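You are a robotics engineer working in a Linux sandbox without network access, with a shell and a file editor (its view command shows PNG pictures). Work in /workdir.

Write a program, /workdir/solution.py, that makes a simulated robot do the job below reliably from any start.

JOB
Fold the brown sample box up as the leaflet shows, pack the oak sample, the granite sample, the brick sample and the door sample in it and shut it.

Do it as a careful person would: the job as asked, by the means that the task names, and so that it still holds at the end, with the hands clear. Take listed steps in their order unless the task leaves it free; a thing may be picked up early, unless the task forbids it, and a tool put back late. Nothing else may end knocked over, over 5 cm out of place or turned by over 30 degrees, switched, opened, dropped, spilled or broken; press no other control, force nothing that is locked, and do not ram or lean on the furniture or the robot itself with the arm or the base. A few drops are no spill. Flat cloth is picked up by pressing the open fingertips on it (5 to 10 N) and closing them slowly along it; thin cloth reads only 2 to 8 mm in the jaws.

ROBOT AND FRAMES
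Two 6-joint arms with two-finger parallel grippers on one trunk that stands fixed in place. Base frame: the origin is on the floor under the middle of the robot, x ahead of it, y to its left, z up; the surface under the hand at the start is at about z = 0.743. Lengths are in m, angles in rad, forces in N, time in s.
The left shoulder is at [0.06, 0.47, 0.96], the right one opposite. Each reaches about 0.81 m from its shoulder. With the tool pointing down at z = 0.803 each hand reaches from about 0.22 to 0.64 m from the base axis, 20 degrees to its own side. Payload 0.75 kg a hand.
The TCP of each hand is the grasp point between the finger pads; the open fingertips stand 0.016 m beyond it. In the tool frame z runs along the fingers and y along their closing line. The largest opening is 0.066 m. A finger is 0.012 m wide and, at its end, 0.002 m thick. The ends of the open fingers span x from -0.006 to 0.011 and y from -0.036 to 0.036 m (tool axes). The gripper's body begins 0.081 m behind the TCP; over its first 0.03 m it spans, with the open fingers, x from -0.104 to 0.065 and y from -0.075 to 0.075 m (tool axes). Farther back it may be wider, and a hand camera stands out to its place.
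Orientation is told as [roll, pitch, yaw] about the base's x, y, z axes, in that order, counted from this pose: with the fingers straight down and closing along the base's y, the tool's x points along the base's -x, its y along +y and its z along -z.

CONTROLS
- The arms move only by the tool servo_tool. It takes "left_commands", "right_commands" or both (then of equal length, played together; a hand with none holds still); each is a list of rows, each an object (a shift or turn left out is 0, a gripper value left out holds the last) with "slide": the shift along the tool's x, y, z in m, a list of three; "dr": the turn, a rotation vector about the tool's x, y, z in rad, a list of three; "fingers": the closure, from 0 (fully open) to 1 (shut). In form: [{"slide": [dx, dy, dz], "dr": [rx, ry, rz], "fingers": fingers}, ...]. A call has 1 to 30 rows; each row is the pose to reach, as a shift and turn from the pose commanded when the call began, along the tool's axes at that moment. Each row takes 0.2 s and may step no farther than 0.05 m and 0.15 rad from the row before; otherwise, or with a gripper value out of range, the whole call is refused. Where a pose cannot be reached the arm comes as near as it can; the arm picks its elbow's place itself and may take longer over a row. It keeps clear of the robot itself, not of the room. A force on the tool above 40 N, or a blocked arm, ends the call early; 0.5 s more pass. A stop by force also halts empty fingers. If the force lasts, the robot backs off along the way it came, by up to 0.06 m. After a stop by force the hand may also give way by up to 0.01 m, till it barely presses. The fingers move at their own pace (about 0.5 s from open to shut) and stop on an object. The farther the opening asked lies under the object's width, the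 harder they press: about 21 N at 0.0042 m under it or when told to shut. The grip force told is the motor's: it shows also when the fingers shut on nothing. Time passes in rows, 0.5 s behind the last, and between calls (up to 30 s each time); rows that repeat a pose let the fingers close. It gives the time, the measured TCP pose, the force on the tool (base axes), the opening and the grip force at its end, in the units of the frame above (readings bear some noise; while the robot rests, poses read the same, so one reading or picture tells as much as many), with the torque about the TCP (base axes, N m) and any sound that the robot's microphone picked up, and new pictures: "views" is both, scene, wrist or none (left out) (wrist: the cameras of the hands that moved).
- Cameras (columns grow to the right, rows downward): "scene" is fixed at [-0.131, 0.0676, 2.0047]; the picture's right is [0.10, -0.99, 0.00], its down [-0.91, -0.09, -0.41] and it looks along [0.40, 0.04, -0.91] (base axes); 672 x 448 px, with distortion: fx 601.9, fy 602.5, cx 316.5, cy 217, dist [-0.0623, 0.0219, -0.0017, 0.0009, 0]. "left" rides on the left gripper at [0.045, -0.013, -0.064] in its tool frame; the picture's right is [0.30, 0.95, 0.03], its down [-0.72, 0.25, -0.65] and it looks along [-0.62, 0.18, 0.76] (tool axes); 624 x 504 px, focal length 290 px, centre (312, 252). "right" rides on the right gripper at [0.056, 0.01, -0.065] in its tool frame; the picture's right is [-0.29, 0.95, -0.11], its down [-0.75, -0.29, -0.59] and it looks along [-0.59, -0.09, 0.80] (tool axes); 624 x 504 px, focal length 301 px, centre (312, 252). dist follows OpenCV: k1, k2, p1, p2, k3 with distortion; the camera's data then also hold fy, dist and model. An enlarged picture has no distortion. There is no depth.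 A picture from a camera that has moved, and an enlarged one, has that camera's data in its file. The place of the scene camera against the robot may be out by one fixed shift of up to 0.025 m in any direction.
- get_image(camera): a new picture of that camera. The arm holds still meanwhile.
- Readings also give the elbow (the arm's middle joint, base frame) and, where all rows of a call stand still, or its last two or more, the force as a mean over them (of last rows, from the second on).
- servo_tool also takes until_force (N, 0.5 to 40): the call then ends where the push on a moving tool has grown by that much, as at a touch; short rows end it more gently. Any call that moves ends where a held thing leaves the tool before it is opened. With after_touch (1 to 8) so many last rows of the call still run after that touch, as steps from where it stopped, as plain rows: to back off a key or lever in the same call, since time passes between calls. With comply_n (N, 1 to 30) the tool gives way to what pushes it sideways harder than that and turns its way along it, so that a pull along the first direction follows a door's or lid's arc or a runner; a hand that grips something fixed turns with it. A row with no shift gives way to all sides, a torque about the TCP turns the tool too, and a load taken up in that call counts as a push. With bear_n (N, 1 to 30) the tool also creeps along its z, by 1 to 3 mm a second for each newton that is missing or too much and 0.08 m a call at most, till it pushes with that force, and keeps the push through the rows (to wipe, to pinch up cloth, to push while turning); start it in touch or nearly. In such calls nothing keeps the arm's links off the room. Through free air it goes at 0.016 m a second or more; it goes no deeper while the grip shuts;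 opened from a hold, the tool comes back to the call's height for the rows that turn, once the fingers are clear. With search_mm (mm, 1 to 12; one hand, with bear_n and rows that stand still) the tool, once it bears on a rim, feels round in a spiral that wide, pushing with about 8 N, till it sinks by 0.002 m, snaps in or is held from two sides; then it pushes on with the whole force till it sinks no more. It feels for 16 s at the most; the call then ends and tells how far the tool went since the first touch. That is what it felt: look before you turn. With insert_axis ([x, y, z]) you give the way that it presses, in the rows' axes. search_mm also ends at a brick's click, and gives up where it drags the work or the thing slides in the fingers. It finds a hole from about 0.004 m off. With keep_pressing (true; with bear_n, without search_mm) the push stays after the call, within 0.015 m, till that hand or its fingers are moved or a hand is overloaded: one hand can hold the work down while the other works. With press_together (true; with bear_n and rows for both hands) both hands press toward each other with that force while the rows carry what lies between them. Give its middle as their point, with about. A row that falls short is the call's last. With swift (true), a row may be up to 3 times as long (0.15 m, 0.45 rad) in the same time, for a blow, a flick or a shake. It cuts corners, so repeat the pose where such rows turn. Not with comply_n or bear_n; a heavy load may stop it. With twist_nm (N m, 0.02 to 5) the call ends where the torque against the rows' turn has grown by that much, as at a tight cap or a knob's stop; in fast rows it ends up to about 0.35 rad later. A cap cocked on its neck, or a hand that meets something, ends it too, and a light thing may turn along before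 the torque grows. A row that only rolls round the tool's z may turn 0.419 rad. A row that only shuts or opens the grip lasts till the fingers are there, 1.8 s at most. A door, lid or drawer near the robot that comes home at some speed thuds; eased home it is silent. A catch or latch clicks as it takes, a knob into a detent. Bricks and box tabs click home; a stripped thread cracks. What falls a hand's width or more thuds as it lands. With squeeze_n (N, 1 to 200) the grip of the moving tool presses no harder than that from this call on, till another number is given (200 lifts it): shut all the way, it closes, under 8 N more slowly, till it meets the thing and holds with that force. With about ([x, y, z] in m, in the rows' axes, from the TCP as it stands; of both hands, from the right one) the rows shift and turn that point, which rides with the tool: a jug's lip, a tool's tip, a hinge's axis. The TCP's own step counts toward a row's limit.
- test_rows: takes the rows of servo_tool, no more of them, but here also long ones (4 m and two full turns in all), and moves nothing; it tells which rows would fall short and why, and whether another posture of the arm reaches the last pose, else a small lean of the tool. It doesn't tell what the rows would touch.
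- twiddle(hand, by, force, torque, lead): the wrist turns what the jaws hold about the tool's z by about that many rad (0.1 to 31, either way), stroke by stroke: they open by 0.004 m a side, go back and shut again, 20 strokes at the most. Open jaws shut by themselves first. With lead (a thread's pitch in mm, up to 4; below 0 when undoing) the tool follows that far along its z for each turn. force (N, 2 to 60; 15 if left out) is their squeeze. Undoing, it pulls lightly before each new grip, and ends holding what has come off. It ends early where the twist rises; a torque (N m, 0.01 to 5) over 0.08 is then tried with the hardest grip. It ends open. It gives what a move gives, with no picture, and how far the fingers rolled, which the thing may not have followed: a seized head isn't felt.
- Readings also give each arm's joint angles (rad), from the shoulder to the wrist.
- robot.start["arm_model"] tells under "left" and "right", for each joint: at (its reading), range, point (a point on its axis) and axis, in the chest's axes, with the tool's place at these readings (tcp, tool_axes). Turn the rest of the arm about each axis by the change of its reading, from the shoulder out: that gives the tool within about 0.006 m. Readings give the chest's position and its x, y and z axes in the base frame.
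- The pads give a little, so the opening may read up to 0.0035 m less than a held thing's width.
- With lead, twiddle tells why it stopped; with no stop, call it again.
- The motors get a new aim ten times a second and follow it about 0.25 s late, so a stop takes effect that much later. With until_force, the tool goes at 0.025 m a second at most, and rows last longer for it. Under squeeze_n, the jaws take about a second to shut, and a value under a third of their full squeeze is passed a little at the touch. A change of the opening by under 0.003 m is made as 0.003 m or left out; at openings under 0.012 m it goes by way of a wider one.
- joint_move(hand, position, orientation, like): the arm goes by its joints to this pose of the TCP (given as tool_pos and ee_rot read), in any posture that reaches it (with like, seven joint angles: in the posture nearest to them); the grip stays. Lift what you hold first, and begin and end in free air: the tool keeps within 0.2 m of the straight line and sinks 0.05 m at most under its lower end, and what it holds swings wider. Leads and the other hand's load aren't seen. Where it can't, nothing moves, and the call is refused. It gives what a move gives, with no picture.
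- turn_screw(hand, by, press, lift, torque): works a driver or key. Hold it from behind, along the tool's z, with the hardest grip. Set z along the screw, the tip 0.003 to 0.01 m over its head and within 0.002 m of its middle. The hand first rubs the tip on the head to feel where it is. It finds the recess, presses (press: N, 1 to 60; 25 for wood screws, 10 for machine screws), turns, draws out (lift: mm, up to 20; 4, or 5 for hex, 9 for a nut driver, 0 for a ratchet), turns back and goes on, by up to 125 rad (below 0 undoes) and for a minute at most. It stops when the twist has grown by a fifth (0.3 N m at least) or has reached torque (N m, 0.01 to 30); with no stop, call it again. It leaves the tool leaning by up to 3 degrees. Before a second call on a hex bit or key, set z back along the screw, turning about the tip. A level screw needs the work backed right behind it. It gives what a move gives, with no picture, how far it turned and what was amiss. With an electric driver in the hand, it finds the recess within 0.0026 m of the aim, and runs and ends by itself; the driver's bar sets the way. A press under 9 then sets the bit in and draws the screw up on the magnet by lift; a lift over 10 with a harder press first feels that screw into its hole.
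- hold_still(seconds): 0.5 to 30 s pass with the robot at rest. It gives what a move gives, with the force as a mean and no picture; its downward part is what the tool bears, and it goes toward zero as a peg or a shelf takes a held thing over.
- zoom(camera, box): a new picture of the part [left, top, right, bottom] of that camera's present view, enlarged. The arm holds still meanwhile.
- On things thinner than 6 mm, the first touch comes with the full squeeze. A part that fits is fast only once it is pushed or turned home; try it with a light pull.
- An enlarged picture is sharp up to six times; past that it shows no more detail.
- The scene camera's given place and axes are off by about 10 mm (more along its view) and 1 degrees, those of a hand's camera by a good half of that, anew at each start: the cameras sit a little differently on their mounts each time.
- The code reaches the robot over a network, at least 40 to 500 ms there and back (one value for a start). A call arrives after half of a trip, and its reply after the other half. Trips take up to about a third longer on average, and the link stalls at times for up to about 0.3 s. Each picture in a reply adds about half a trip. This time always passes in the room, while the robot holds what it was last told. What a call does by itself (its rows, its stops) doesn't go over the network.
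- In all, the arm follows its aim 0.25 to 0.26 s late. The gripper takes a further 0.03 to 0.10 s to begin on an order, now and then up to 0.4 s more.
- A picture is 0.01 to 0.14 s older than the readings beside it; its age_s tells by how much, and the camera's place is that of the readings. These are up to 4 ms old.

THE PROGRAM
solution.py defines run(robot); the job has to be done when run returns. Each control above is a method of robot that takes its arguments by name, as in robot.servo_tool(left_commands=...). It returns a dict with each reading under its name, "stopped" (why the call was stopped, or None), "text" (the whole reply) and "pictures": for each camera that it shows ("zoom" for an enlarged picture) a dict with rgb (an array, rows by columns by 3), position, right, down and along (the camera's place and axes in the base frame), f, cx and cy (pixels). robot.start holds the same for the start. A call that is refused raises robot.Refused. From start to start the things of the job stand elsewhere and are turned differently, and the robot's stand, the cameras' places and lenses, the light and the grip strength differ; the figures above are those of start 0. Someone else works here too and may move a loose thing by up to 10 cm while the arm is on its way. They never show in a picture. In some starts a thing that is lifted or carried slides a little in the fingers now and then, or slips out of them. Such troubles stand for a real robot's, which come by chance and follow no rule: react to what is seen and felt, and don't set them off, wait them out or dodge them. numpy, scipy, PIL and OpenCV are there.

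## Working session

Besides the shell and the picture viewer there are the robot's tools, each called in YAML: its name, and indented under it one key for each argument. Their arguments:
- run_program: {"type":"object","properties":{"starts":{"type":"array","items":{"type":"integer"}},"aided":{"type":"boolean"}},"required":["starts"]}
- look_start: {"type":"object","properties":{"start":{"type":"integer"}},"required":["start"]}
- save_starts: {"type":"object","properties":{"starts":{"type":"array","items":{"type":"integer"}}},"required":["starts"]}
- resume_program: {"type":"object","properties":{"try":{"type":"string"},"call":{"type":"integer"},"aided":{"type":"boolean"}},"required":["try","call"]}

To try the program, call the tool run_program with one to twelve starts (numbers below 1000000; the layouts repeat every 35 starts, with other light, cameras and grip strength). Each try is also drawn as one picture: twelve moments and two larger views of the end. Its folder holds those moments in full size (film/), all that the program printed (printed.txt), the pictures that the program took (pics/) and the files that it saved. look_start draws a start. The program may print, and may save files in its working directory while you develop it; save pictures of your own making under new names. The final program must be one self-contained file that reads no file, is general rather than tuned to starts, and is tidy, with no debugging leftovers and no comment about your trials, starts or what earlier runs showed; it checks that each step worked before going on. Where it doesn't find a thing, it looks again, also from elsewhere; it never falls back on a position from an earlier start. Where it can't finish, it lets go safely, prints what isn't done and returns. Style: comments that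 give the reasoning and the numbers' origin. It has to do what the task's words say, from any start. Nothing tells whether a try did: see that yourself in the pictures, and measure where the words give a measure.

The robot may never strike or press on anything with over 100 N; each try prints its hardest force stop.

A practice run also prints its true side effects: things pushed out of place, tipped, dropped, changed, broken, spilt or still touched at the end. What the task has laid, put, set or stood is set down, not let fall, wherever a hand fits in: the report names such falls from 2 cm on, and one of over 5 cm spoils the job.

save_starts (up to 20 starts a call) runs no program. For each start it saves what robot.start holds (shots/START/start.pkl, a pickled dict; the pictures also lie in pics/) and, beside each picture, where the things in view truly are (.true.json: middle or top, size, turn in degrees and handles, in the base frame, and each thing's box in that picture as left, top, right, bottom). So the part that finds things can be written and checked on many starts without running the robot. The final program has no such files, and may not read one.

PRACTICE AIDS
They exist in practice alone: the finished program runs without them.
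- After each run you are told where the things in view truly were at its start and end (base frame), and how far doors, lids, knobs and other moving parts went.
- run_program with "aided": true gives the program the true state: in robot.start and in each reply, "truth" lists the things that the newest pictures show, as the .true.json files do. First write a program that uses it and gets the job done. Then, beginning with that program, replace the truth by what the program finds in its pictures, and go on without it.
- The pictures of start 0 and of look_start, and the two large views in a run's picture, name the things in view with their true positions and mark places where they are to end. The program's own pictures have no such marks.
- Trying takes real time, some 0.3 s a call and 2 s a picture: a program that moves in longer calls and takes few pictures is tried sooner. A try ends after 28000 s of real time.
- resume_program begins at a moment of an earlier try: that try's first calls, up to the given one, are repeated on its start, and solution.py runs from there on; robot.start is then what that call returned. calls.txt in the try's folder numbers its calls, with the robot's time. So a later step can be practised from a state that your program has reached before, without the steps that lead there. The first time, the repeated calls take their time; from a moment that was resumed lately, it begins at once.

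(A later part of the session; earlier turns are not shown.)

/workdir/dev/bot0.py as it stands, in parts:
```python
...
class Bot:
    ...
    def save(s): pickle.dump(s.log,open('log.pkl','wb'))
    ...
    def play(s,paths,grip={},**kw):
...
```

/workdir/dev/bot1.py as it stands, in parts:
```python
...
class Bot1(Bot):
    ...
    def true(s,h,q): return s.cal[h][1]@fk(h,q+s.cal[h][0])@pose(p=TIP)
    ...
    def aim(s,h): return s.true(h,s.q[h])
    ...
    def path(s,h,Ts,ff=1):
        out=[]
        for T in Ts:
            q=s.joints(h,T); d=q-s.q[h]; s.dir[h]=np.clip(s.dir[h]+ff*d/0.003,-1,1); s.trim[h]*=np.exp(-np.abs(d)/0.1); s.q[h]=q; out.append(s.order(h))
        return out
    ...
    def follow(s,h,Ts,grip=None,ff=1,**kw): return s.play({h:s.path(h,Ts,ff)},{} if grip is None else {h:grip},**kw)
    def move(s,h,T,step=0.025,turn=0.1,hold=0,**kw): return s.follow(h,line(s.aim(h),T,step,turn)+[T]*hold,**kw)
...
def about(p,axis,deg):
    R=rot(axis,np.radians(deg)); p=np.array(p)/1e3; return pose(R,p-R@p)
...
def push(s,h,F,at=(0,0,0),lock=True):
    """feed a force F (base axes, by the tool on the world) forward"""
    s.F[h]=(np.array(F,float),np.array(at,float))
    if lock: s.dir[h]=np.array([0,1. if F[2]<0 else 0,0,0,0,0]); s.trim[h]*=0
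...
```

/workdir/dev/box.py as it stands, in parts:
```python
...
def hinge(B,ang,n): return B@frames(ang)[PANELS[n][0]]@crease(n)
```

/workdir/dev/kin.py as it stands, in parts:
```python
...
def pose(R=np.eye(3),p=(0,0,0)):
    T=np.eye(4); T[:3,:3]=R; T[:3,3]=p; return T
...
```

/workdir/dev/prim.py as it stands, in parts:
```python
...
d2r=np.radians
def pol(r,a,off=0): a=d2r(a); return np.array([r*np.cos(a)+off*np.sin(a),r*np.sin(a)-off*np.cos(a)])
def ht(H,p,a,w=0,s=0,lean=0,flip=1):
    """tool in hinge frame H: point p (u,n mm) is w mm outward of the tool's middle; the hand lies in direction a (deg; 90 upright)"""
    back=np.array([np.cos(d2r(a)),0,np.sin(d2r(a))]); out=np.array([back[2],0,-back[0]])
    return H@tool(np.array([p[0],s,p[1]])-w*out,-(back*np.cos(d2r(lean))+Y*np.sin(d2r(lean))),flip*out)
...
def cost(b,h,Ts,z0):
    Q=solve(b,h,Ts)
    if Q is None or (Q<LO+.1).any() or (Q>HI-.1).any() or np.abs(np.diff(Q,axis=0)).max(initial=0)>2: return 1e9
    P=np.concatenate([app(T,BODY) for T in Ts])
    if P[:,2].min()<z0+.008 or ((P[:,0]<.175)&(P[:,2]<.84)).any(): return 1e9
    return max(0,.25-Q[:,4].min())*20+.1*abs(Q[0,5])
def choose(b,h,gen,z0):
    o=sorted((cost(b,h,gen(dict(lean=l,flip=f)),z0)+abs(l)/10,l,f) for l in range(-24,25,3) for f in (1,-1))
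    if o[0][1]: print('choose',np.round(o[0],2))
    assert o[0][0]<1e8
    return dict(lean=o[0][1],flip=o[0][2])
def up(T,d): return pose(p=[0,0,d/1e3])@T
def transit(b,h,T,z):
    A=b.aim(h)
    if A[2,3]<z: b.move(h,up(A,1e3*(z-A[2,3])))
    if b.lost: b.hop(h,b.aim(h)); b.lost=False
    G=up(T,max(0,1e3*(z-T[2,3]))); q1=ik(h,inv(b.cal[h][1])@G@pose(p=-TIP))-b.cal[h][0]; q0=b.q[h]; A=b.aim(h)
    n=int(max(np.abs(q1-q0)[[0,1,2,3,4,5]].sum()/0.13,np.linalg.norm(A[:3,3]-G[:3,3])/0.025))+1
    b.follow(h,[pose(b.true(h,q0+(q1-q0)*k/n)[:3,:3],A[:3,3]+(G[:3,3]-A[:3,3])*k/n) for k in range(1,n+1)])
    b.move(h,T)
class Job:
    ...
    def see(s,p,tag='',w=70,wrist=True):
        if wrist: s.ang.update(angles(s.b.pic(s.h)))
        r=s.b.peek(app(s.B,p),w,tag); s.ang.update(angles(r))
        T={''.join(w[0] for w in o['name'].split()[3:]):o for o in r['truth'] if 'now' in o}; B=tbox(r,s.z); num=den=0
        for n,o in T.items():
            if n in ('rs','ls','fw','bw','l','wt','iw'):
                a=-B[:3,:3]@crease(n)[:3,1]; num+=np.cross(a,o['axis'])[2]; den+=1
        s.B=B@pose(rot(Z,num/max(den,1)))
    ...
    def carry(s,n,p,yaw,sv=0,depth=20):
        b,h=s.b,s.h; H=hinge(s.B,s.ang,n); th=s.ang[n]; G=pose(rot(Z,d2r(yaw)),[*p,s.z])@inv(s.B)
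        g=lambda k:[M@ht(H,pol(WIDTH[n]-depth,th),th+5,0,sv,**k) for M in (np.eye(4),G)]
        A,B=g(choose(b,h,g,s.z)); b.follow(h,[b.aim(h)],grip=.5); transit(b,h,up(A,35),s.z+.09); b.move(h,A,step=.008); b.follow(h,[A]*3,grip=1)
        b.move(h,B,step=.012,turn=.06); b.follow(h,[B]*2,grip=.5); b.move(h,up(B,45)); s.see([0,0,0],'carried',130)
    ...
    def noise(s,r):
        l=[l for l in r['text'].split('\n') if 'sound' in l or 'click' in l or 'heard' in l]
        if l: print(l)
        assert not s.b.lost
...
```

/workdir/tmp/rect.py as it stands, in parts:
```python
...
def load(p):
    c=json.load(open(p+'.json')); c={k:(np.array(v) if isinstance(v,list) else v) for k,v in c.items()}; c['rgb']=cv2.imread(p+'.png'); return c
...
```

```bash
cd /workdir && cat tmp/top.py; python3 - <<'E'
import json,glob
for n in range(20):
    T={}
    for f in glob.glob(f'shots/{n}/pics/*.true.json'):
        for o in json.load(open(f))['things']: T[o['name']]=o
    print(n,*[(k.split()[0][:3],*o['centre'][:2],int(o['yaw'])) for k,o in sorted(T.items()) if 'yaw' in o and 'centre' in o and 'now' not in o])
E
```

```text
import sys; sys.path[:0]=['dev','.']
from vis0 import *; from mont import mont
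ims=[]
for i in range(20):
    s=pickle.load(open(f'shots/{i}/start.pkl','rb')); c=s['pictures']['scene']; T=json.load(open(f'shots/{i}/pics/000_scene.true.json'))['things']; z=T[0]['foot_top_z'][0]
    k=300; xs=1.0-np.arange(k)/k; ys=1.0-np.arange(int(1.5*k))/k
    Yg,Xg=np.meshgrid(ys,xs); uv=pix(c,app(inv(cam_pose(c)),np.stack([Xg,Yg,Xg*0+z],-1))).astype(np.float32)
    im=cv2.remap(c['rgb'][...,::-1].copy(),uv[...,0],uv[...,1],cv2.INTER_LINEAR); im=(255*(im/255)**0.7).astype(np.uint8)
    f=lambda p:np.int32(np.stack([(1-p[...,1])*k,(1-p[...,0])*k],-1))
    B=pose(rot(Z,np.radians(T[0]['yaw'])),T[0]['centre']); cv2.polylines(im,[f(app(B,np.c_[OUT,OUT[:,0]*0]))],True,(0,255,0))
    for o in T:
        if o['name'].endswith('sample'): cv2.circle(im,f(np.array(o['centre'])),3,(255,0,255),-1)
    for h,col in (('left',(255,255,0)),('right',(0,0,255))):
        for r in (0.6,0.75): cv2.circle(im,f(SH[h]),int(r*k),col,1)
    cv2.putText(im,str(i),(5,25),0,0.8,(0,255,255),2); ims.append(im)
mont(ims,'tmp/a.png',4,450)
0 ('bri', 0.283, -0.191, 15) ('bro', 0.335, 0.189, 25) ('doo', 0.421, -0.134, 32) ('gra', 0.396, -0.039, -169) ('oak', 0.542, -0.071, 105)
1 ('bri', 0.351, -0.209, -66) ('bro', 0.473, 0.166, -17) ('doo', 0.569, -0.08, 177) ('gra', 0.522, -0.228, -84) ('oak', 0.427, -0.122, 47)
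2 ('bri', 0.44, -0.078, -179) ('bro', 0.338, 0.257, 30) ('doo', 0.558, -0.108, -2) ('gra', 0.318, -0.041, 62) ('lea', 0.712, 0.176, -95) ('oak', 0.3, -0.161, -106)
3 ('bri', 0.256, -0.119, -26) ('bro', 0.36, 0.281, -15) ('doo', 0.495, 0.021, -18) ('gra', 0.323, -0.034, 160) ('oak', 0.392, -0.166, -6)
4 ('bri', 0.334, -0.068, -56) ('bro', 0.412, 0.201, -10) ('doo', 0.338, -0.218, -74) ('gra', 0.547, -0.038, 138) ('oak', 0.541, -0.179, -23)
5 ('bri', 0.347, 0.022, 6) ('bro', 0.272, 0.373, 15) ('doo', 0.418, 0.178, -130) ('gra', 0.481, 0.004, -130) ('lea', 0.599, 0.392, -74) ('oak', 0.224, 0.11, -34)
6 ('bri', 0.373, -0.168, -6) ('bro', 0.388, 0.204, 12) ('doo', 0.46, -0.071, -29) ('gra', 0.53, -0.139, 94) ('oak', 0.331, -0.03, 3)
7 ('bri', 0.321, -0.037, 161) ('bro', 0.439, 0.31, 7) ('doo', 0.562, -0.124, 103) ('gra', 0.258, -0.12, -95) ('oak', 0.417, -0.06, -166)
8 ('bri', 0.549, -0.153, -112) ('bro', 0.358, 0.203, -26) ('doo', 0.259, -0.125, 76) ('gra', 0.426, -0.064, 55) ('oak', 0.433, -0.176, 143)
9 ('bri', 0.376, -0.216, 25) ('bro', 0.374, 0.169, 12) ('doo', 0.602, -0.145, 61) ('gra', 0.353, -0.097, -83) ('oak', 0.455, -0.081, -154)
10 ('bri', 0.646, 0.113, 13) ('bro', 0.423, 0.291, 9) ('doo', 0.538, -0.031, -27) ('gra', 0.424, -0.006, -90) ('oak', 0.287, 0.071, -29)
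11 ('bri', 0.386, -0.139, -52) ('bro', 0.407, 0.134, 0) ('doo', 0.524, -0.229, -112) ('gra', 0.425, -0.229, -29) ('oak', 0.626, -0.083, 39)
12 ('bri', 0.425, 0.074, 78) ('bro', 0.375, 0.388, 13) ('doo', 0.504, 0.0, 82) ('gra', 0.509, 0.095, -120) ('lea', 0.613, 0.527, -79) ('oak', 0.322, 0.025, -145)
13 ('bri', 0.421, -0.004, -84) ('bro', 0.398, 0.283, -17) ('doo', 0.515, -0.054, 80) ('gra', 0.502, 0.044, 172) ('oak', 0.333, -0.114, 141)
14 ('bri', 0.534, -0.006, 133) ('bro', 0.447, 0.251, -31) ('doo', 0.494, -0.169, -30) ('gra', 0.342, -0.046, -63) ('oak', 0.422, -0.026, 108)
15 ('bri', 0.231, -0.124, 97) ('bro', 0.459, 0.227, 1) ('doo', 0.397, -0.081, -98) ('gra', 0.56, -0.145, 91) ('oak', 0.474, -0.18, -110)
16 ('bri', 0.307, 0.014, 131) ('bro', 0.362, 0.254, 22) ('doo', 0.426, -0.123, -36) ('gra', 0.418, -0.041, 19) ('oak', 0.519, -0.092, -82)
17 ('bri', 0.317, -0.082, 179) ('bro', 0.347, 0.178, 23) ('doo', 0.369, -0.159, -166) ('gra', 0.622, -0.159, 40) ('oak', 0.428, -0.057, -87)
18 ('bri', 0.334, -0.098, -133) ('bro', 0.289, 0.169, -8) ('doo', 0.399, -0.235, 139) ('gra', 0.219, -0.158, -102) ('lea', 0.635, 0.166, -96) ('oak', 0.448, -0.122, 119)
19 ('bri', 0.277, 0.031, 89) ('bro', 0.381, 0.346, 7) ('doo', 0.375, 0.027, 142) ('gra', 0.504, -0.137, -104) ('oak', 0.492, -0.037, -142)
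```

```bash
cd /workdir && python3 tmp/top.py
```

```text
(no output)
```

View /workdir/tmp/a.png

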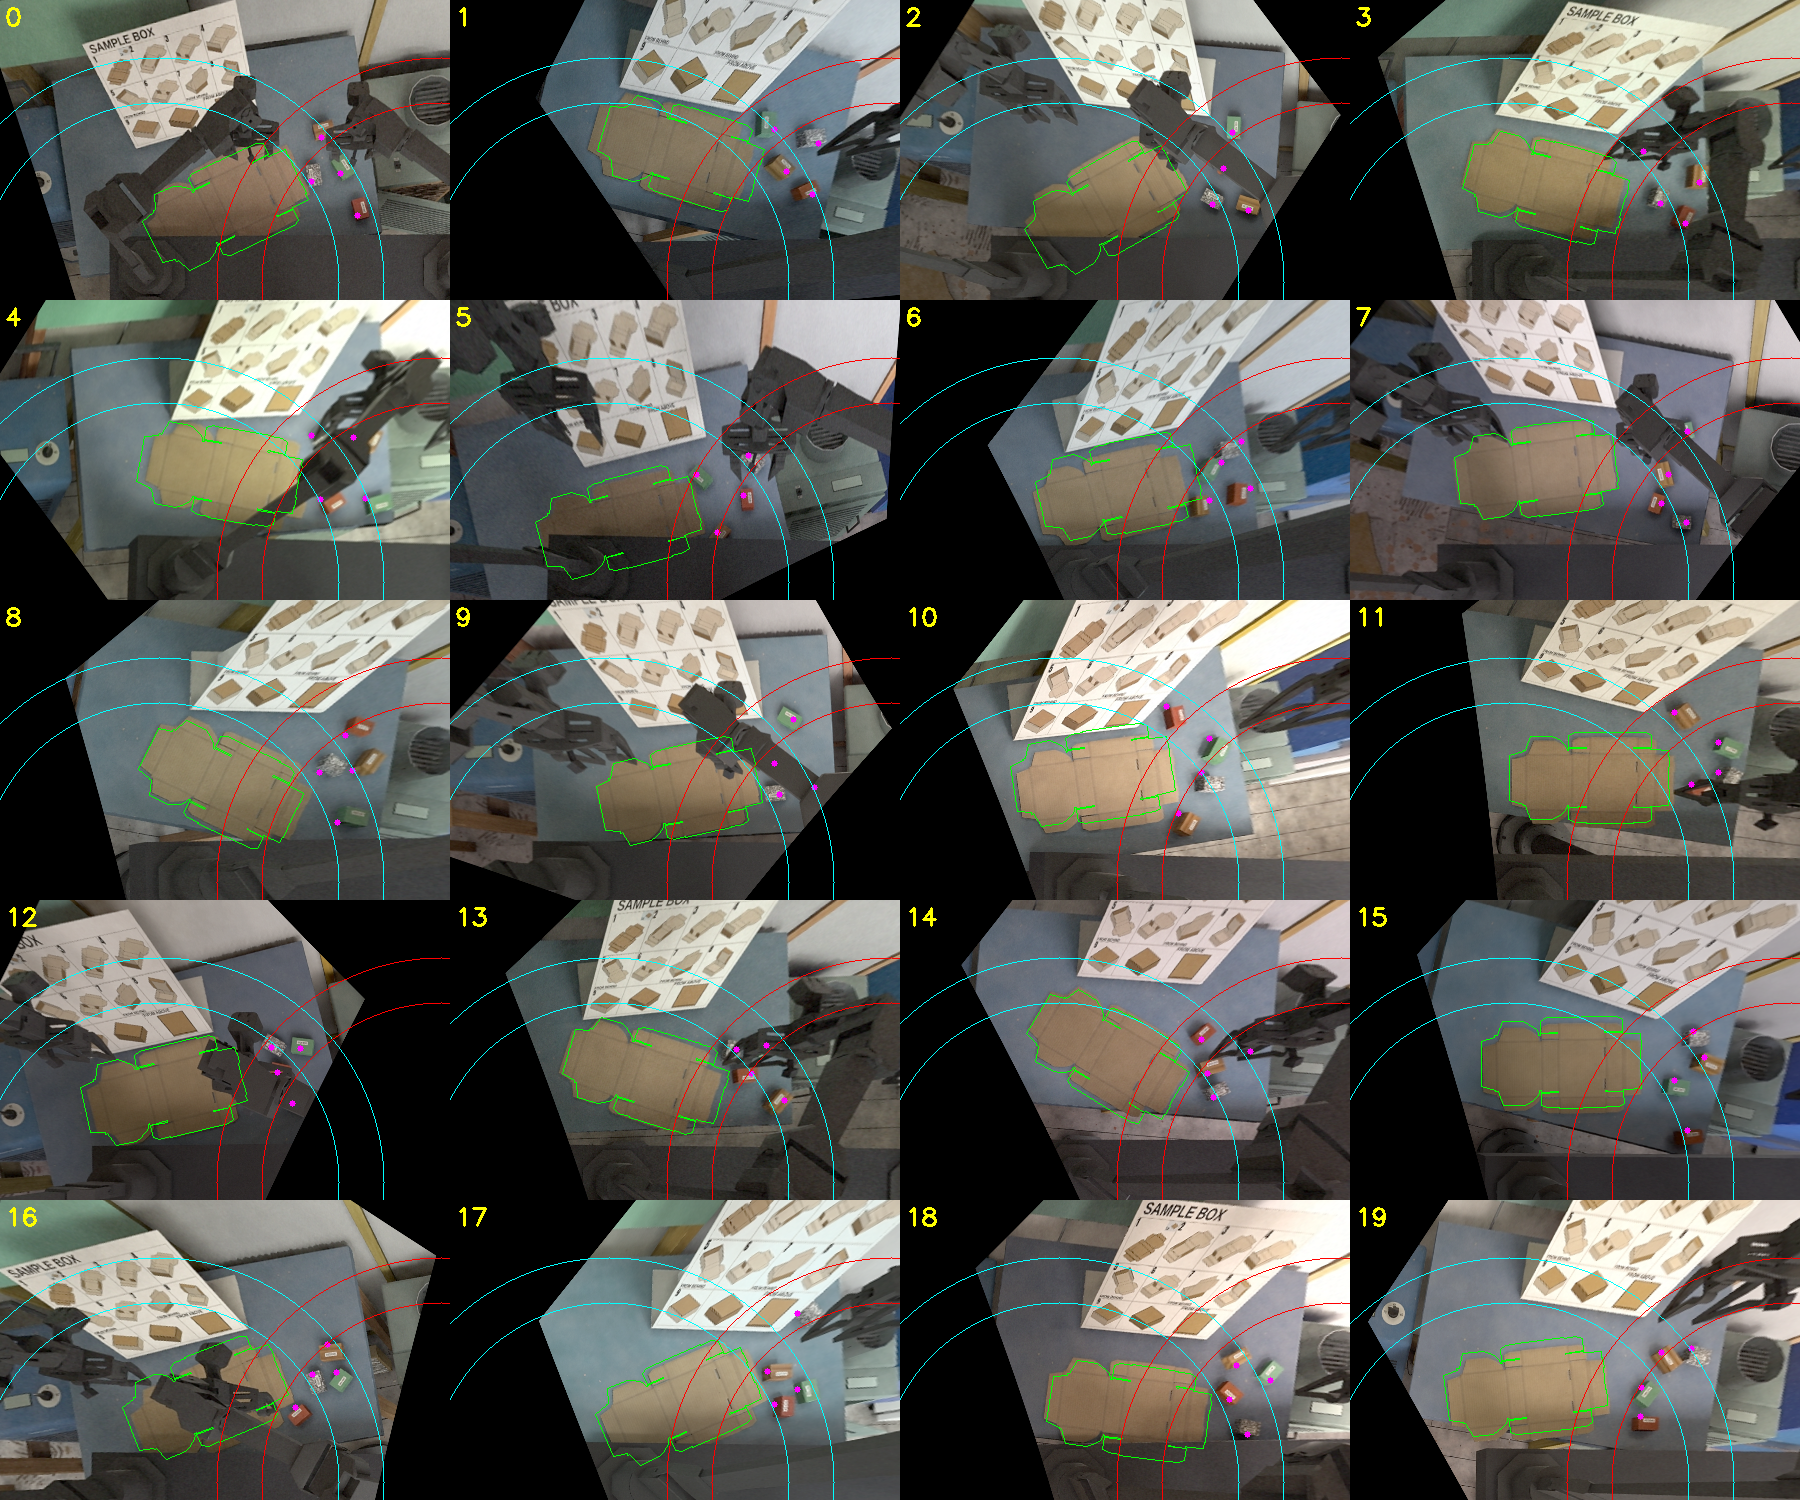

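```bash
cd /workdir && cat >> dev/prim.py <<'E'
    def tip(s,side,n,top,sv,lean,depth=24,hold=15,back=None):
        b,h=s.b,s.h; H=hinge(s.B,s.ang,side); C=hinge(s.B,s.ang,n); th=s.ang[side]; P=(inv(s.B)@C)[:3,3]
        T=lambda a,f,th=90:about(C[:3,3]*1e3,C[:3,1],a)@ht(H,pol(55.5-depth,th),th,0,sv,lean,f)
        c={f:cost(b,h,[T(a,f) for a in np.linspace(0,top,10)],s.z) for f in (1,-1)}; f=min(c,key=lambda f:c[f]+100*(T(0,f)[2,0]>0)); print(c,f)
        b.follow(h,[b.aim(h)],grip=.6); transit(b,h,up(T(0,f,th),35),s.z+.09); b.move(h,T(0,f,th),step=.008); b.follow(h,[T(0,f,th)]*3,grip=1,squeeze_n=200); b.move(h,T(0,f))
        b.follow(h,[T(a,f) for a in np.linspace(0,top,15)]+[T(top,f)]*hold); s.see(P,'tipped',130,wrist=False)
        b.follow(h,[T(a,f) for a in np.linspace(top,0,15)]); b.follow(h,[b.aim(h)]*2,grip=.6); b.move(h,up(b.aim(h),60)); s.see(P,'rest',130)
    def front(s):
        b,h=s.b,s.h; H=hinge(s.B,s.ang,'fw'); P=[0,-.09,.03]; f0=s.ang['fw']; r=42; L=114.5-r
        w=lambda fw,a:L*np.sin(d2r(a-fw))+3
        T=lambda fw,a,slack,k:ht(H,pol(r,fw,-1.5)+[0,2],a,-w(fw,a)/2,0,**k)
        K=[(f0,f0+32,18),(f0,f0+32,0),(70,85,0),(94,96,-3)]
        k=choose(b,h,lambda k:[T(*x,k) for x in K],s.z); G=lambda fw,a,slack:min(1,1-(w(fw,a)+slack)/66)
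        T0=T(*K[0],k); b.follow(h,[b.aim(h)],grip=G(*K[0]),squeeze_n=14); transit(b,h,pose(p=H[:3,:3]@rot(Y,-d2r(f0))@[.0,0,0])@T0@pose(p=[0,0,-.07]),s.z+.13); b.move(h,T0,step=.008)
        for a,c in zip(np.array(K),K[1:]):
            V=[a+(c-a)*x for x in np.linspace(0,1,11)[1:]]; b.follow(h,[T(*v,k) for v in V],grip=[G(*v) for v in V]); s.see(P,'wrench',wrist=False)
        b.follow(h,[b.aim(h)]*15); b.follow(h,[T(a,a,0,k) for a in np.linspace(94,56,10)]); b.follow(h,[b.aim(h)]*2,grip=.7)
        O=lambda fw,ab,rho,a,w,side:ht(H,pol(62,fw)+pol(rho,ab,1.5),a,side*w/2,0,**k)
        b.move(h,O(56,56,34,56,3,1),step=.01); s.see(P,'regrip',wrist=False); b.follow(h,[b.aim(h)]*3,grip=1,squeeze_n=200)
        def go(K,side,shut=False):
            for a,c in zip(np.array(K),K[1:]):
                Ts=[];g=[]
                for x in np.linspace(0,1,11)[1:]:
                    v=a+(c-a)*x; b.push(h,[0,0,-v[5]],lock=False); Ts+=b.path(h,[O(*v[:5],side)]); g.append(1 if shut else 1-v[4]/66)
                r=b.play({h:Ts},{h:g}); s.see(P,'roll %s'%(c,),wrist=False); s.noise(r)
        go([(56,56,34,56,3,0),(92,100,34,100,3,1),(92,152,34,152,3,2)],1,True)
        go([(92,152,34,152,3,2),(92,165,34,145,28,4),(92,180,34,80,34,4),(92,185,34,80,0,4)],1)
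        go([(92,185,34,80,0,4),(92,185,34,100,0,4),(92,190,34,100,48,4),(92,225,34,92,38,5),(90,255,36,90,20,5),(90,268,40,90,9,5)],-1)
        r=b.follow(h,[b.aim(h)]*4,grip=1); s.see(P,'pinched'); s.noise(r)
        b.push(h,[0,0,-22],lock=False); r=b.follow(h,[up(b.aim(h),-4)]*6,vmax=.007); s.see(P,'pressed'); s.noise(r); b.push(h,[0,0,0],lock=False); b.follow(h,[up(b.aim(h),4)],vmax=.01)
        b.follow(h,[b.aim(h)]*3,grip=.6); s.see(P,'open'); b.move(h,up(b.aim(h),70)); s.see(P,'rest')
E
cat > solution.py <<'E'
import sys; sys.path.insert(0,'/workdir/dev')
from prim import *
def run(robot):
    j=Job(robot); b,h=j.b,j.h
    try:
        j.carry('ls',(.40,.40),0); j.tip('ls','fw',55,40,-22); j.front()
    finally: j.b.save()
E
```

```text
(no output)
```

resume_program:
  try: "023_start11"
  call: 163
  aided: true

```text
start 11: the program crashed; ended at 321 s after 27 calls; force stops 0; side effects: none; picture: runs/035_start11/film.png
truly, at the start (base frame, m): brown sample box middle [0.407, 0.134, 0.733], turned 0.0 degrees; oak sample middle [0.626, -0.083, 0.742], turned 39.0 degrees; brown sample box inside top [0.407, 0.135, 0.734], turned 0.0 degrees; granite sample middle [0.425, -0.229, 0.742], turned -29.0 degrees; brick sample middle [0.386, -0.139, 0.741], turned -52.0 degrees; door sample middle [0.524, -0.229, 0.74], turned -112.0 degrees; brown sample box back wall middle [0.406, 0.243, 0.733], turned to -0.0 degrees (shut 90.0, open 0.0); brown sample box left side middle [0.282, 0.133, 0.733], turned to 0.0 degrees (shut 90.0, open 0.0); brown sample box left back ear middle [0.282, 0.241, 0.733], turned to 0.0 degrees (shut 90.0, open 0.0); brown sample box front wall middle [0.407, 0.024, 0.733], turned to -0.0 degrees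 (shut 90.0, open 0.0); brown sample box right side middle [0.531, 0.134, 0.733], turned to 0.0 degrees (shut 90.0, open 0.0); brown sample box right back ear middle [0.53, 0.241, 0.733], turned to 0.0 degrees (shut 90.0, open 0.0); brown sample box wall top middle [0.407, -0.007, 0.733], turned to -0.0 degrees (shut 90.0, open 0.0); brown sample box left front ear middle [0.283, 0.026, 0.733], turned to -0.0 degrees (shut 90.0, open 0.0); brown sample box lid middle [0.406, 0.347, 0.733], turned to 0.0 degrees (shut 90.0, open 0.0); brown sample box right front ear middle [0.531, 0.026, 0.733], turned to -0.0 degrees (shut 90.0, open 0.0)
truly, at the end (base frame, m): brown sample box middle [0.397, 0.392, 0.733], turned -1.0 degrees; oak sample middle [0.626, -0.083, 0.742], turned 39.0 degrees; brown sample box inside top [0.397, 0.394, 0.734], turned -1.0 degrees; granite sample middle [0.425, -0.229, 0.742], turned -29.0 degrees; brick sample middle [0.386, -0.139, 0.741], turned -52.0 degrees; door sample middle [0.524, -0.229, 0.74], turned -112.0 degrees; brown sample box left side middle [0.298, 0.394, 0.76], turned to 85.1 degrees (shut 90.0, open 0.0); brown sample box left front ear middle [0.325, 0.314, 0.763], turned to 86.5 degrees (shut 90.0, open 0.0); brown sample box front wall middle [0.394, 0.283, 0.737], turned to 9.5 degrees (shut 90.0, open 0.0); brown sample box left back ear middle [0.296, 0.502, 0.76], turned to -8.2 degrees (shut 90.0, open 0.0); brown sample box wall top middle [0.394, 0.253, 0.742], turned to 1.1 degrees (shut 90.0, open 0.0); brown sample box inner wall middle [0.393, 0.223, 0.748], turned to 1.2 degrees (shut 90.0, open 0.0); brown sample box right front ear middle [0.468, 0.31, 0.765], turned to 85.8 degrees (shut 90.0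, open 0.0); brown sample box back wall middle [0.399, 0.501, 0.733], turned to -0.1 degrees (shut 90.0, open 0.0); brown sample box right side middle [0.498, 0.39, 0.76], turned to 79.4 degrees (shut 90.0, open 0.0); brown sample box right back ear middle [0.501, 0.497, 0.76], turned to -1.2 degrees (shut 90.0, open 0.0)
truly, parts that move: brown sample box back wall turns from 90 (shut) to 0 (open) degrees: -0 at the start, -2.2 to 1.4 on the way, -0.1 at the end; brown sample box left side turns from 90 (shut) to 0 (open) degrees: 0 at the start, 0 to 89.7 on the way, 85.1 at the end; brown sample box left back ear turns from 90 (shut) to 0 (open) degrees: 0 at the start, -8.2 to 0 on the way, -8.2 at the end; brown sample box front wall turns from 90 (shut) to 0 (open) degrees: -0 at the start, -0 to 24.7 on the way, 9.5 at the end; brown sample box right side turns from 90 (shut) to 0 (open) degrees: 0 at the start, 0 to 79.8 on the way, 79.4 at the end; brown sample box right back ear turns from 90 (shut) to 0 (open) degrees: 0 at the start, -1.2 to 0 on the way, -1.2 at the end; brown sample box wall top turns from 90 (shut) to 0 (open) degrees: -0 at the start, -0 to 4.2 on the way, 1.1 at the end; brown sample box left front ear turns from 90 (shut) to 0 (open) degrees: -0 at the start, -0 to 87.3 on the way, 86.5 at the end
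3 280.8 start [0.396, 0.312, 0.733] 0.0 0 {'lfe': 87.3, 'ls': 72.8, 'rfe': 86.4, 'lbe': -8.2, 'rs': 79.8} ([0.5, 0.5, -3.2], 0.0328, 0.1)
choose [ 0.43  3.   -1.  ]
13 294.9 carried [0.396, 0.397, 0.733] 0.0 0 {'ls': 78.0, 'lfe': 87.1, 'lbe': -8.2, 'rfe': 86.4, 'rs': 79.8, 'llw': 86.8} ([-0.4, 0.7, -2.6], 0.0328, 0.0)
{1: np.float64(0.08833711529843209), -1: np.float64(0.2248725006553839)} -1
22 314.1 tipped [0.396, 0.363, 0.782] 1.0 31 {'ls': 89.4, 'lfe': 86.5, 'fw': 24.7, 'wt': 4.2, 'lbe': -8.2, 'iw': 2.5, 'rfe': 85.8, 'bw': -2.2, 'rs': 79.7} ([-2.5, 4.1, 2.7], 0.0017, 32.3)
27 320.4 rest [0.397, 0.392, 0.733] -1.0 0 {'ls': 85.1, 'lfe': 86.5, 'fw': 9.5, 'lbe': -8.2, 'rfe': 85.8, 'rs': 79.4} ([-0.6, -0.1, -3.2], 0.027, 0.1)
Traceback (most recent call last):
  File "solution.py", line 6, in run
    j.carry('ls',(.40,.40),0); j.tip('ls','fw',55,40,-22); j.front()
                                                           ~~~~~~~^^
  File "/workdir/dev/prim.py", line 221, in front
    k=choose(b,h,lambda k:[T(*x,k) for x in K],s.z); G=lambda fw,a,slack:min(1,1-(w(fw,a)+slack)/66)
  File "/workdir/dev/prim.py", line 22, in choose
    assert o[0][0]<1e8
           ^^^^^^^^^^^
AssertionError
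```

```bash
cd /workdir && ls -la . dev tmp | head -120 && wc -l dev/*.py && cat solution.py
```

```text
.:
total 44
drwxr-xr-x  8 agent agent 4096 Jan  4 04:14 .
drwxr-xr-x 22 root  root  4096 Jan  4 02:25 ..
drwxr-xr-x  3 agent agent 4096 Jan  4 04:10 dev
-rw-r--r--  1 agent agent  113 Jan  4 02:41 last.sh
-rw-r--r--  1 agent agent  755 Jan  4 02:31 mont.py
drwxr-xr-x  2 agent agent 4096 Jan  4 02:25 pics
drwxr-xr-x 36 agent agent 4096 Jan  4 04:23 runs
drwxr-xr-x 22 agent agent 4096 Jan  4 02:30 shots
-rw-r--r--  1 agent agent  217 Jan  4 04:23 solution.py
drwxr-xr-x  3 agent agent 4096 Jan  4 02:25 start0
drwxr-xr-x  2 agent agent 4096 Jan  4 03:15 tmp

dev:
total 60
drwxr-xr-x 3 agent agent  4096 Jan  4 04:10 .
drwxr-xr-x 8 agent agent  4096 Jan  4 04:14 ..
drwxr-xr-x 2 agent agent  4096 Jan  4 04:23 __pycache__
-rw-r--r-- 1 agent agent  3093 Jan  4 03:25 bot0.py
-rw-r--r-- 1 agent agent  4787 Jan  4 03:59 bot1.py
-rw-r--r-- 1 agent agent  1892 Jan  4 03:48 box.py
-rw-r--r-- 1 agent agent  2573 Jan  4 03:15 kin.py
-rw-r--r-- 1 agent agent 20829 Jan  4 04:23 prim.py
-rw-r--r-- 1 agent agent  3800 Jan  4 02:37 vis0.py

tmp:
total 16960
drwxr-xr-x 2 agent agent    4096 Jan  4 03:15 .
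drwxr-xr-x 8 agent agent    4096 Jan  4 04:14 ..
-rw-r--r-- 1 agent agent 3575433 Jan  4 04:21 a.png
-rw-r--r-- 1 agent agent 1858773 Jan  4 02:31 b.png
-rw-r--r-- 1 agent agent    1648 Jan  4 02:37 cal.py
-rw-r--r-- 1 agent agent     861 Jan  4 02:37 err.py
-rw-r--r-- 1 agent agent     599 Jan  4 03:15 j.py
-rw-r--r-- 1 agent agent 2785038 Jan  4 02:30 m0.png
-rw-r--r-- 1 agent agent 2646408 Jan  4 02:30 m12.png
-rw-r--r-- 1 agent agent 2753806 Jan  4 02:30 m6.png
-rw-r--r-- 1 agent agent    1057 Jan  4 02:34 rect.py
-rw-r--r-- 1 agent agent 2091666 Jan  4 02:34 rect0.png
-rw-r--r-- 1 agent agent 1617683 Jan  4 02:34 rect1.png
-rw-r--r-- 1 agent agent    1111 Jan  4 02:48 top.py
   51 dev/bot0.py
   80 dev/bot1.py
   27 dev/box.py
   41 dev/kin.py
  239 dev/prim.py
   57 dev/vis0.py
  495 total
import sys; sys.path.insert(0,'/workdir/dev')
from prim import *
def run(robot):
    j=Job(robot); b,h=j.b,j.h
    try:
        j.carry('ls',(.40,.40),0); j.tip('ls','fw',55,40,-22); j.front()
    finally: j.b.save()
```

```bash
cd /workdir && cat dev/box.py dev/kin.py
```

```text
from kin import *
# name: parent, point on crease (flat, mm), outward direction, outline (flat, mm)
def _mirror(P): return [(-x,y) for x,y in P[::-1]]
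def _both(P): return P+_mirror(P)
PANELS={'base':(None,(0,0),(0,1),_both([(96.5,-81.5),(96.5,81.5)])),
 'fw':('base',(0,-81.5),(0,-1),_both([(98.3,-136.5),(98.3,-87),(96.5,-81.5)])),
 'wt':('fw',(0,-136.5),(0,-1),_both([(94,-143.5),(94,-136.5)])),
 'iw':('wt',(0,-143.5),(0,-1),_both([(36,-196),(38,-199),(69,-199),(71,-196),(91,-196),(94,-143.5)])),
 'bw':('base',(0,81.5),(0,1),_both([(96.5,81.5),(97,136.6)])),
 'l':('bw',(0,136.6),(0,1),_both([(93,136.6),(93,142),(91.5,142),(91.5,281.2),(93,281.2),(93,288.5)])),
 'lf':('l',(0,288.5),(0,1),_both([(87.5,288.5),(76,334.4)]))}
for c,m in (('r',1),('l',-1)):
    f=(lambda P:P) if m>0 else _mirror
    PANELS[c+'s']=('base',(m*96.5,0),(m,0),f([(96.5,-78.3),(152,-78.3),(152,78.3),(96.5,78.3)]))
    PANELS[c+'fe']=(c+'s',(m*125,-78.3),(0,-1),f([(100,-78.3),(100,-138.2),(140,-138.2),(150,-118.2),(150,-78.3)]))
    PANELS[c+'be']=(c+'s',(m*125,78.3),(0,1),f([(150,78.3),(150,116.8),(140,136.8),(100,136.8),(100,78.3)]))
    PANELS[c+'lw']=('l',(m*91.5,228),(m,0),f([(91.5,142),(102,143.6),(111.4,149.9),(120.4,160),(130.1,174.5),(139.4,192.8),(139.4,262.8),(91.5,281.2)]))
WIDTH={'rs':55.5,'ls':55.5,'rlw':47.9,'llw':47.9,'lf':45.9,'iw':52.5,'wt':59.5,'fw':56.5,'rfe':59.9,'lfe':59.9,'rbe':58.5,'lbe':58.5}
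def crease(n):
    """flat frame on the crease: x outward, z up (inner face), y = z cross x; folding turns about -y"""
    _,p,u,_=PANELS[n]; u=np.array([*u,0.]); return pose(np.stack([u,np.cross(Z,u),Z],1),[p[0]/1e3,p[1]/1e3,0.0015])
def frames(ang):
    F={'base':np.eye(4)}
    for n,(par,*_) in PANELS.items():
        if par: C=crease(n); F[n]=F[par]@C@pose(rot(Y,-np.radians(ang.get(n,0))))@inv(C)
    return F
def hinge(B,ang,n): return B@frames(ang)[PANELS[n][0]]@crease(n)
import numpy as np, cv2, json, pickle, os
from scipy.spatial.transform import Rotation as Rot
DOWN=np.diag([-1.,1.,-1.])
def rot(axis,a):
    axis=np.asarray(axis,float); return cv2.Rodrigues(axis/np.linalg.norm(axis)*a)[0]
def rotv(v): return cv2.Rodrigues(np.asarray(v,float))[0]
def logv(R): return Rot.from_matrix(R).as_rotvec()
X,Y,Z=np.eye(3)
def pose(R=np.eye(3),p=(0,0,0)):
    T=np.eye(4); T[:3,:3]=R; T[:3,3]=p; return T
def inv(T): return pose(T[:3,:3].T,-T[:3,:3].T@T[:3,3])
def app(T,P): return np.asarray(P,float)@T[:3,:3].T+T[:3,3]
def unit(v): v=np.asarray(v,float); return v/np.linalg.norm(v)
def read_pose(r,h): return pose(Rot.from_euler('xyz',r[h+'_ee_rot']).as_matrix()@DOWN,r[h+'_tool_pos'])
SH={'left':np.array([0.06,0.4698,0.96]),'right':np.array([0.06,-0.4702,0.96])}
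L1=np.hypot(0.05955,0.3); A1=np.arctan2(0.05955,0.3); L2=0.3; L3=0.19974
TOOL0=np.array([[0,0,1.],[0,1,0],[-1,0,0]])
LO=np.array([-3.054,-1.815,-1.536,-3.054,-1.832,-3.054]); HI=np.array([3.054,1.2217,1.536,3.054,2.199,3.054])
# own joint convention: waist +z, shoulder +y, elbow +y (0: forearm square to upper arm's long part), roll +x, pitch +y, roll +x
def chain(h,q):
    R1=rot(Z,q[0]); R2=R1@rot(Y,q[1]); e=SH[h]+R2@[0.05955,0,0.3]; R3=R2@rot(Y,q[2]); w=e+R3[:,0]*L2
    R4=R3@rot(X,q[3]); R5=R4@rot(Y,q[4]); R6=R5@rot(X,q[5])
    return pose(R6@TOOL0,w+R6[:,0]*L3),np.array([SH[h],SH[h],e,w,w,w]),np.array([Z,R1[:,1],R1[:,1],R3[:,0],R4[:,1],R5[:,0]])
def fk(h,q): return chain(h,q)[0]
def ik(h,T,near=None):
    w=T[:3,3]-L3*T[:3,2]-SH[h]; q0=np.arctan2(w[1],w[0]); r=np.hypot(w[0],w[1]); d=np.linalg.norm(w)
    if d>L1+L2-0.001 or d<0.05: return None
    a=np.arccos((L1*L1+d*d-L2*L2)/(2*L1*d)); b=np.arccos((L1*L1+L2*L2-d*d)/(2*L1*L2))
    q1=np.arctan2(r,w[2])-a-A1; q2=np.pi/2-b+A1
    M=(rot(Z,q0)@rot(Y,q1+q2)).T@T[:3,:3]@TOOL0.T
    q4=np.arccos(np.clip(M[0,0],-1,1)); q3=np.arctan2(M[1,0],-M[2,0]); q5=np.arctan2(M[0,1],M[0,2])
    q=np.array([q0,q1,q2,q3,q4,q5])
    return q
def between(A,B,s): return pose(A[:3,:3]@rotv(s*logv(A[:3,:3].T@B[:3,:3])),A[:3,3]+s*(B[:3,3]-A[:3,3]))
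def line(A,B,step=0.03,turn=0.12):
    n=int(np.ceil(max(np.linalg.norm(B[:3,3]-A[:3,3])/step,np.linalg.norm(logv(A[:3,:3].T@B[:3,:3]))/turn,1e-9)))
    return [between(A,B,(k+1)/n) for k in range(n)]
def grav(h,q):
    T,P,A=chain(h,q)
    ms=[(0.79,P[1]+(P[2]-P[1])*0.7,1),(0.73,P[2]+(P[3]-P[2])*0.62,2),(0.115,P[3]+0.047*T[:3,2],4),(0.85,P[3]+0.11*T[:3,2]-0.012*T[:3,0],5)]
    return np.array([sum(np.cross(c-P[j],[0,0,-9.81*m])@A[j] for m,c,l in ms if l>=j) for j in range(6)])
```

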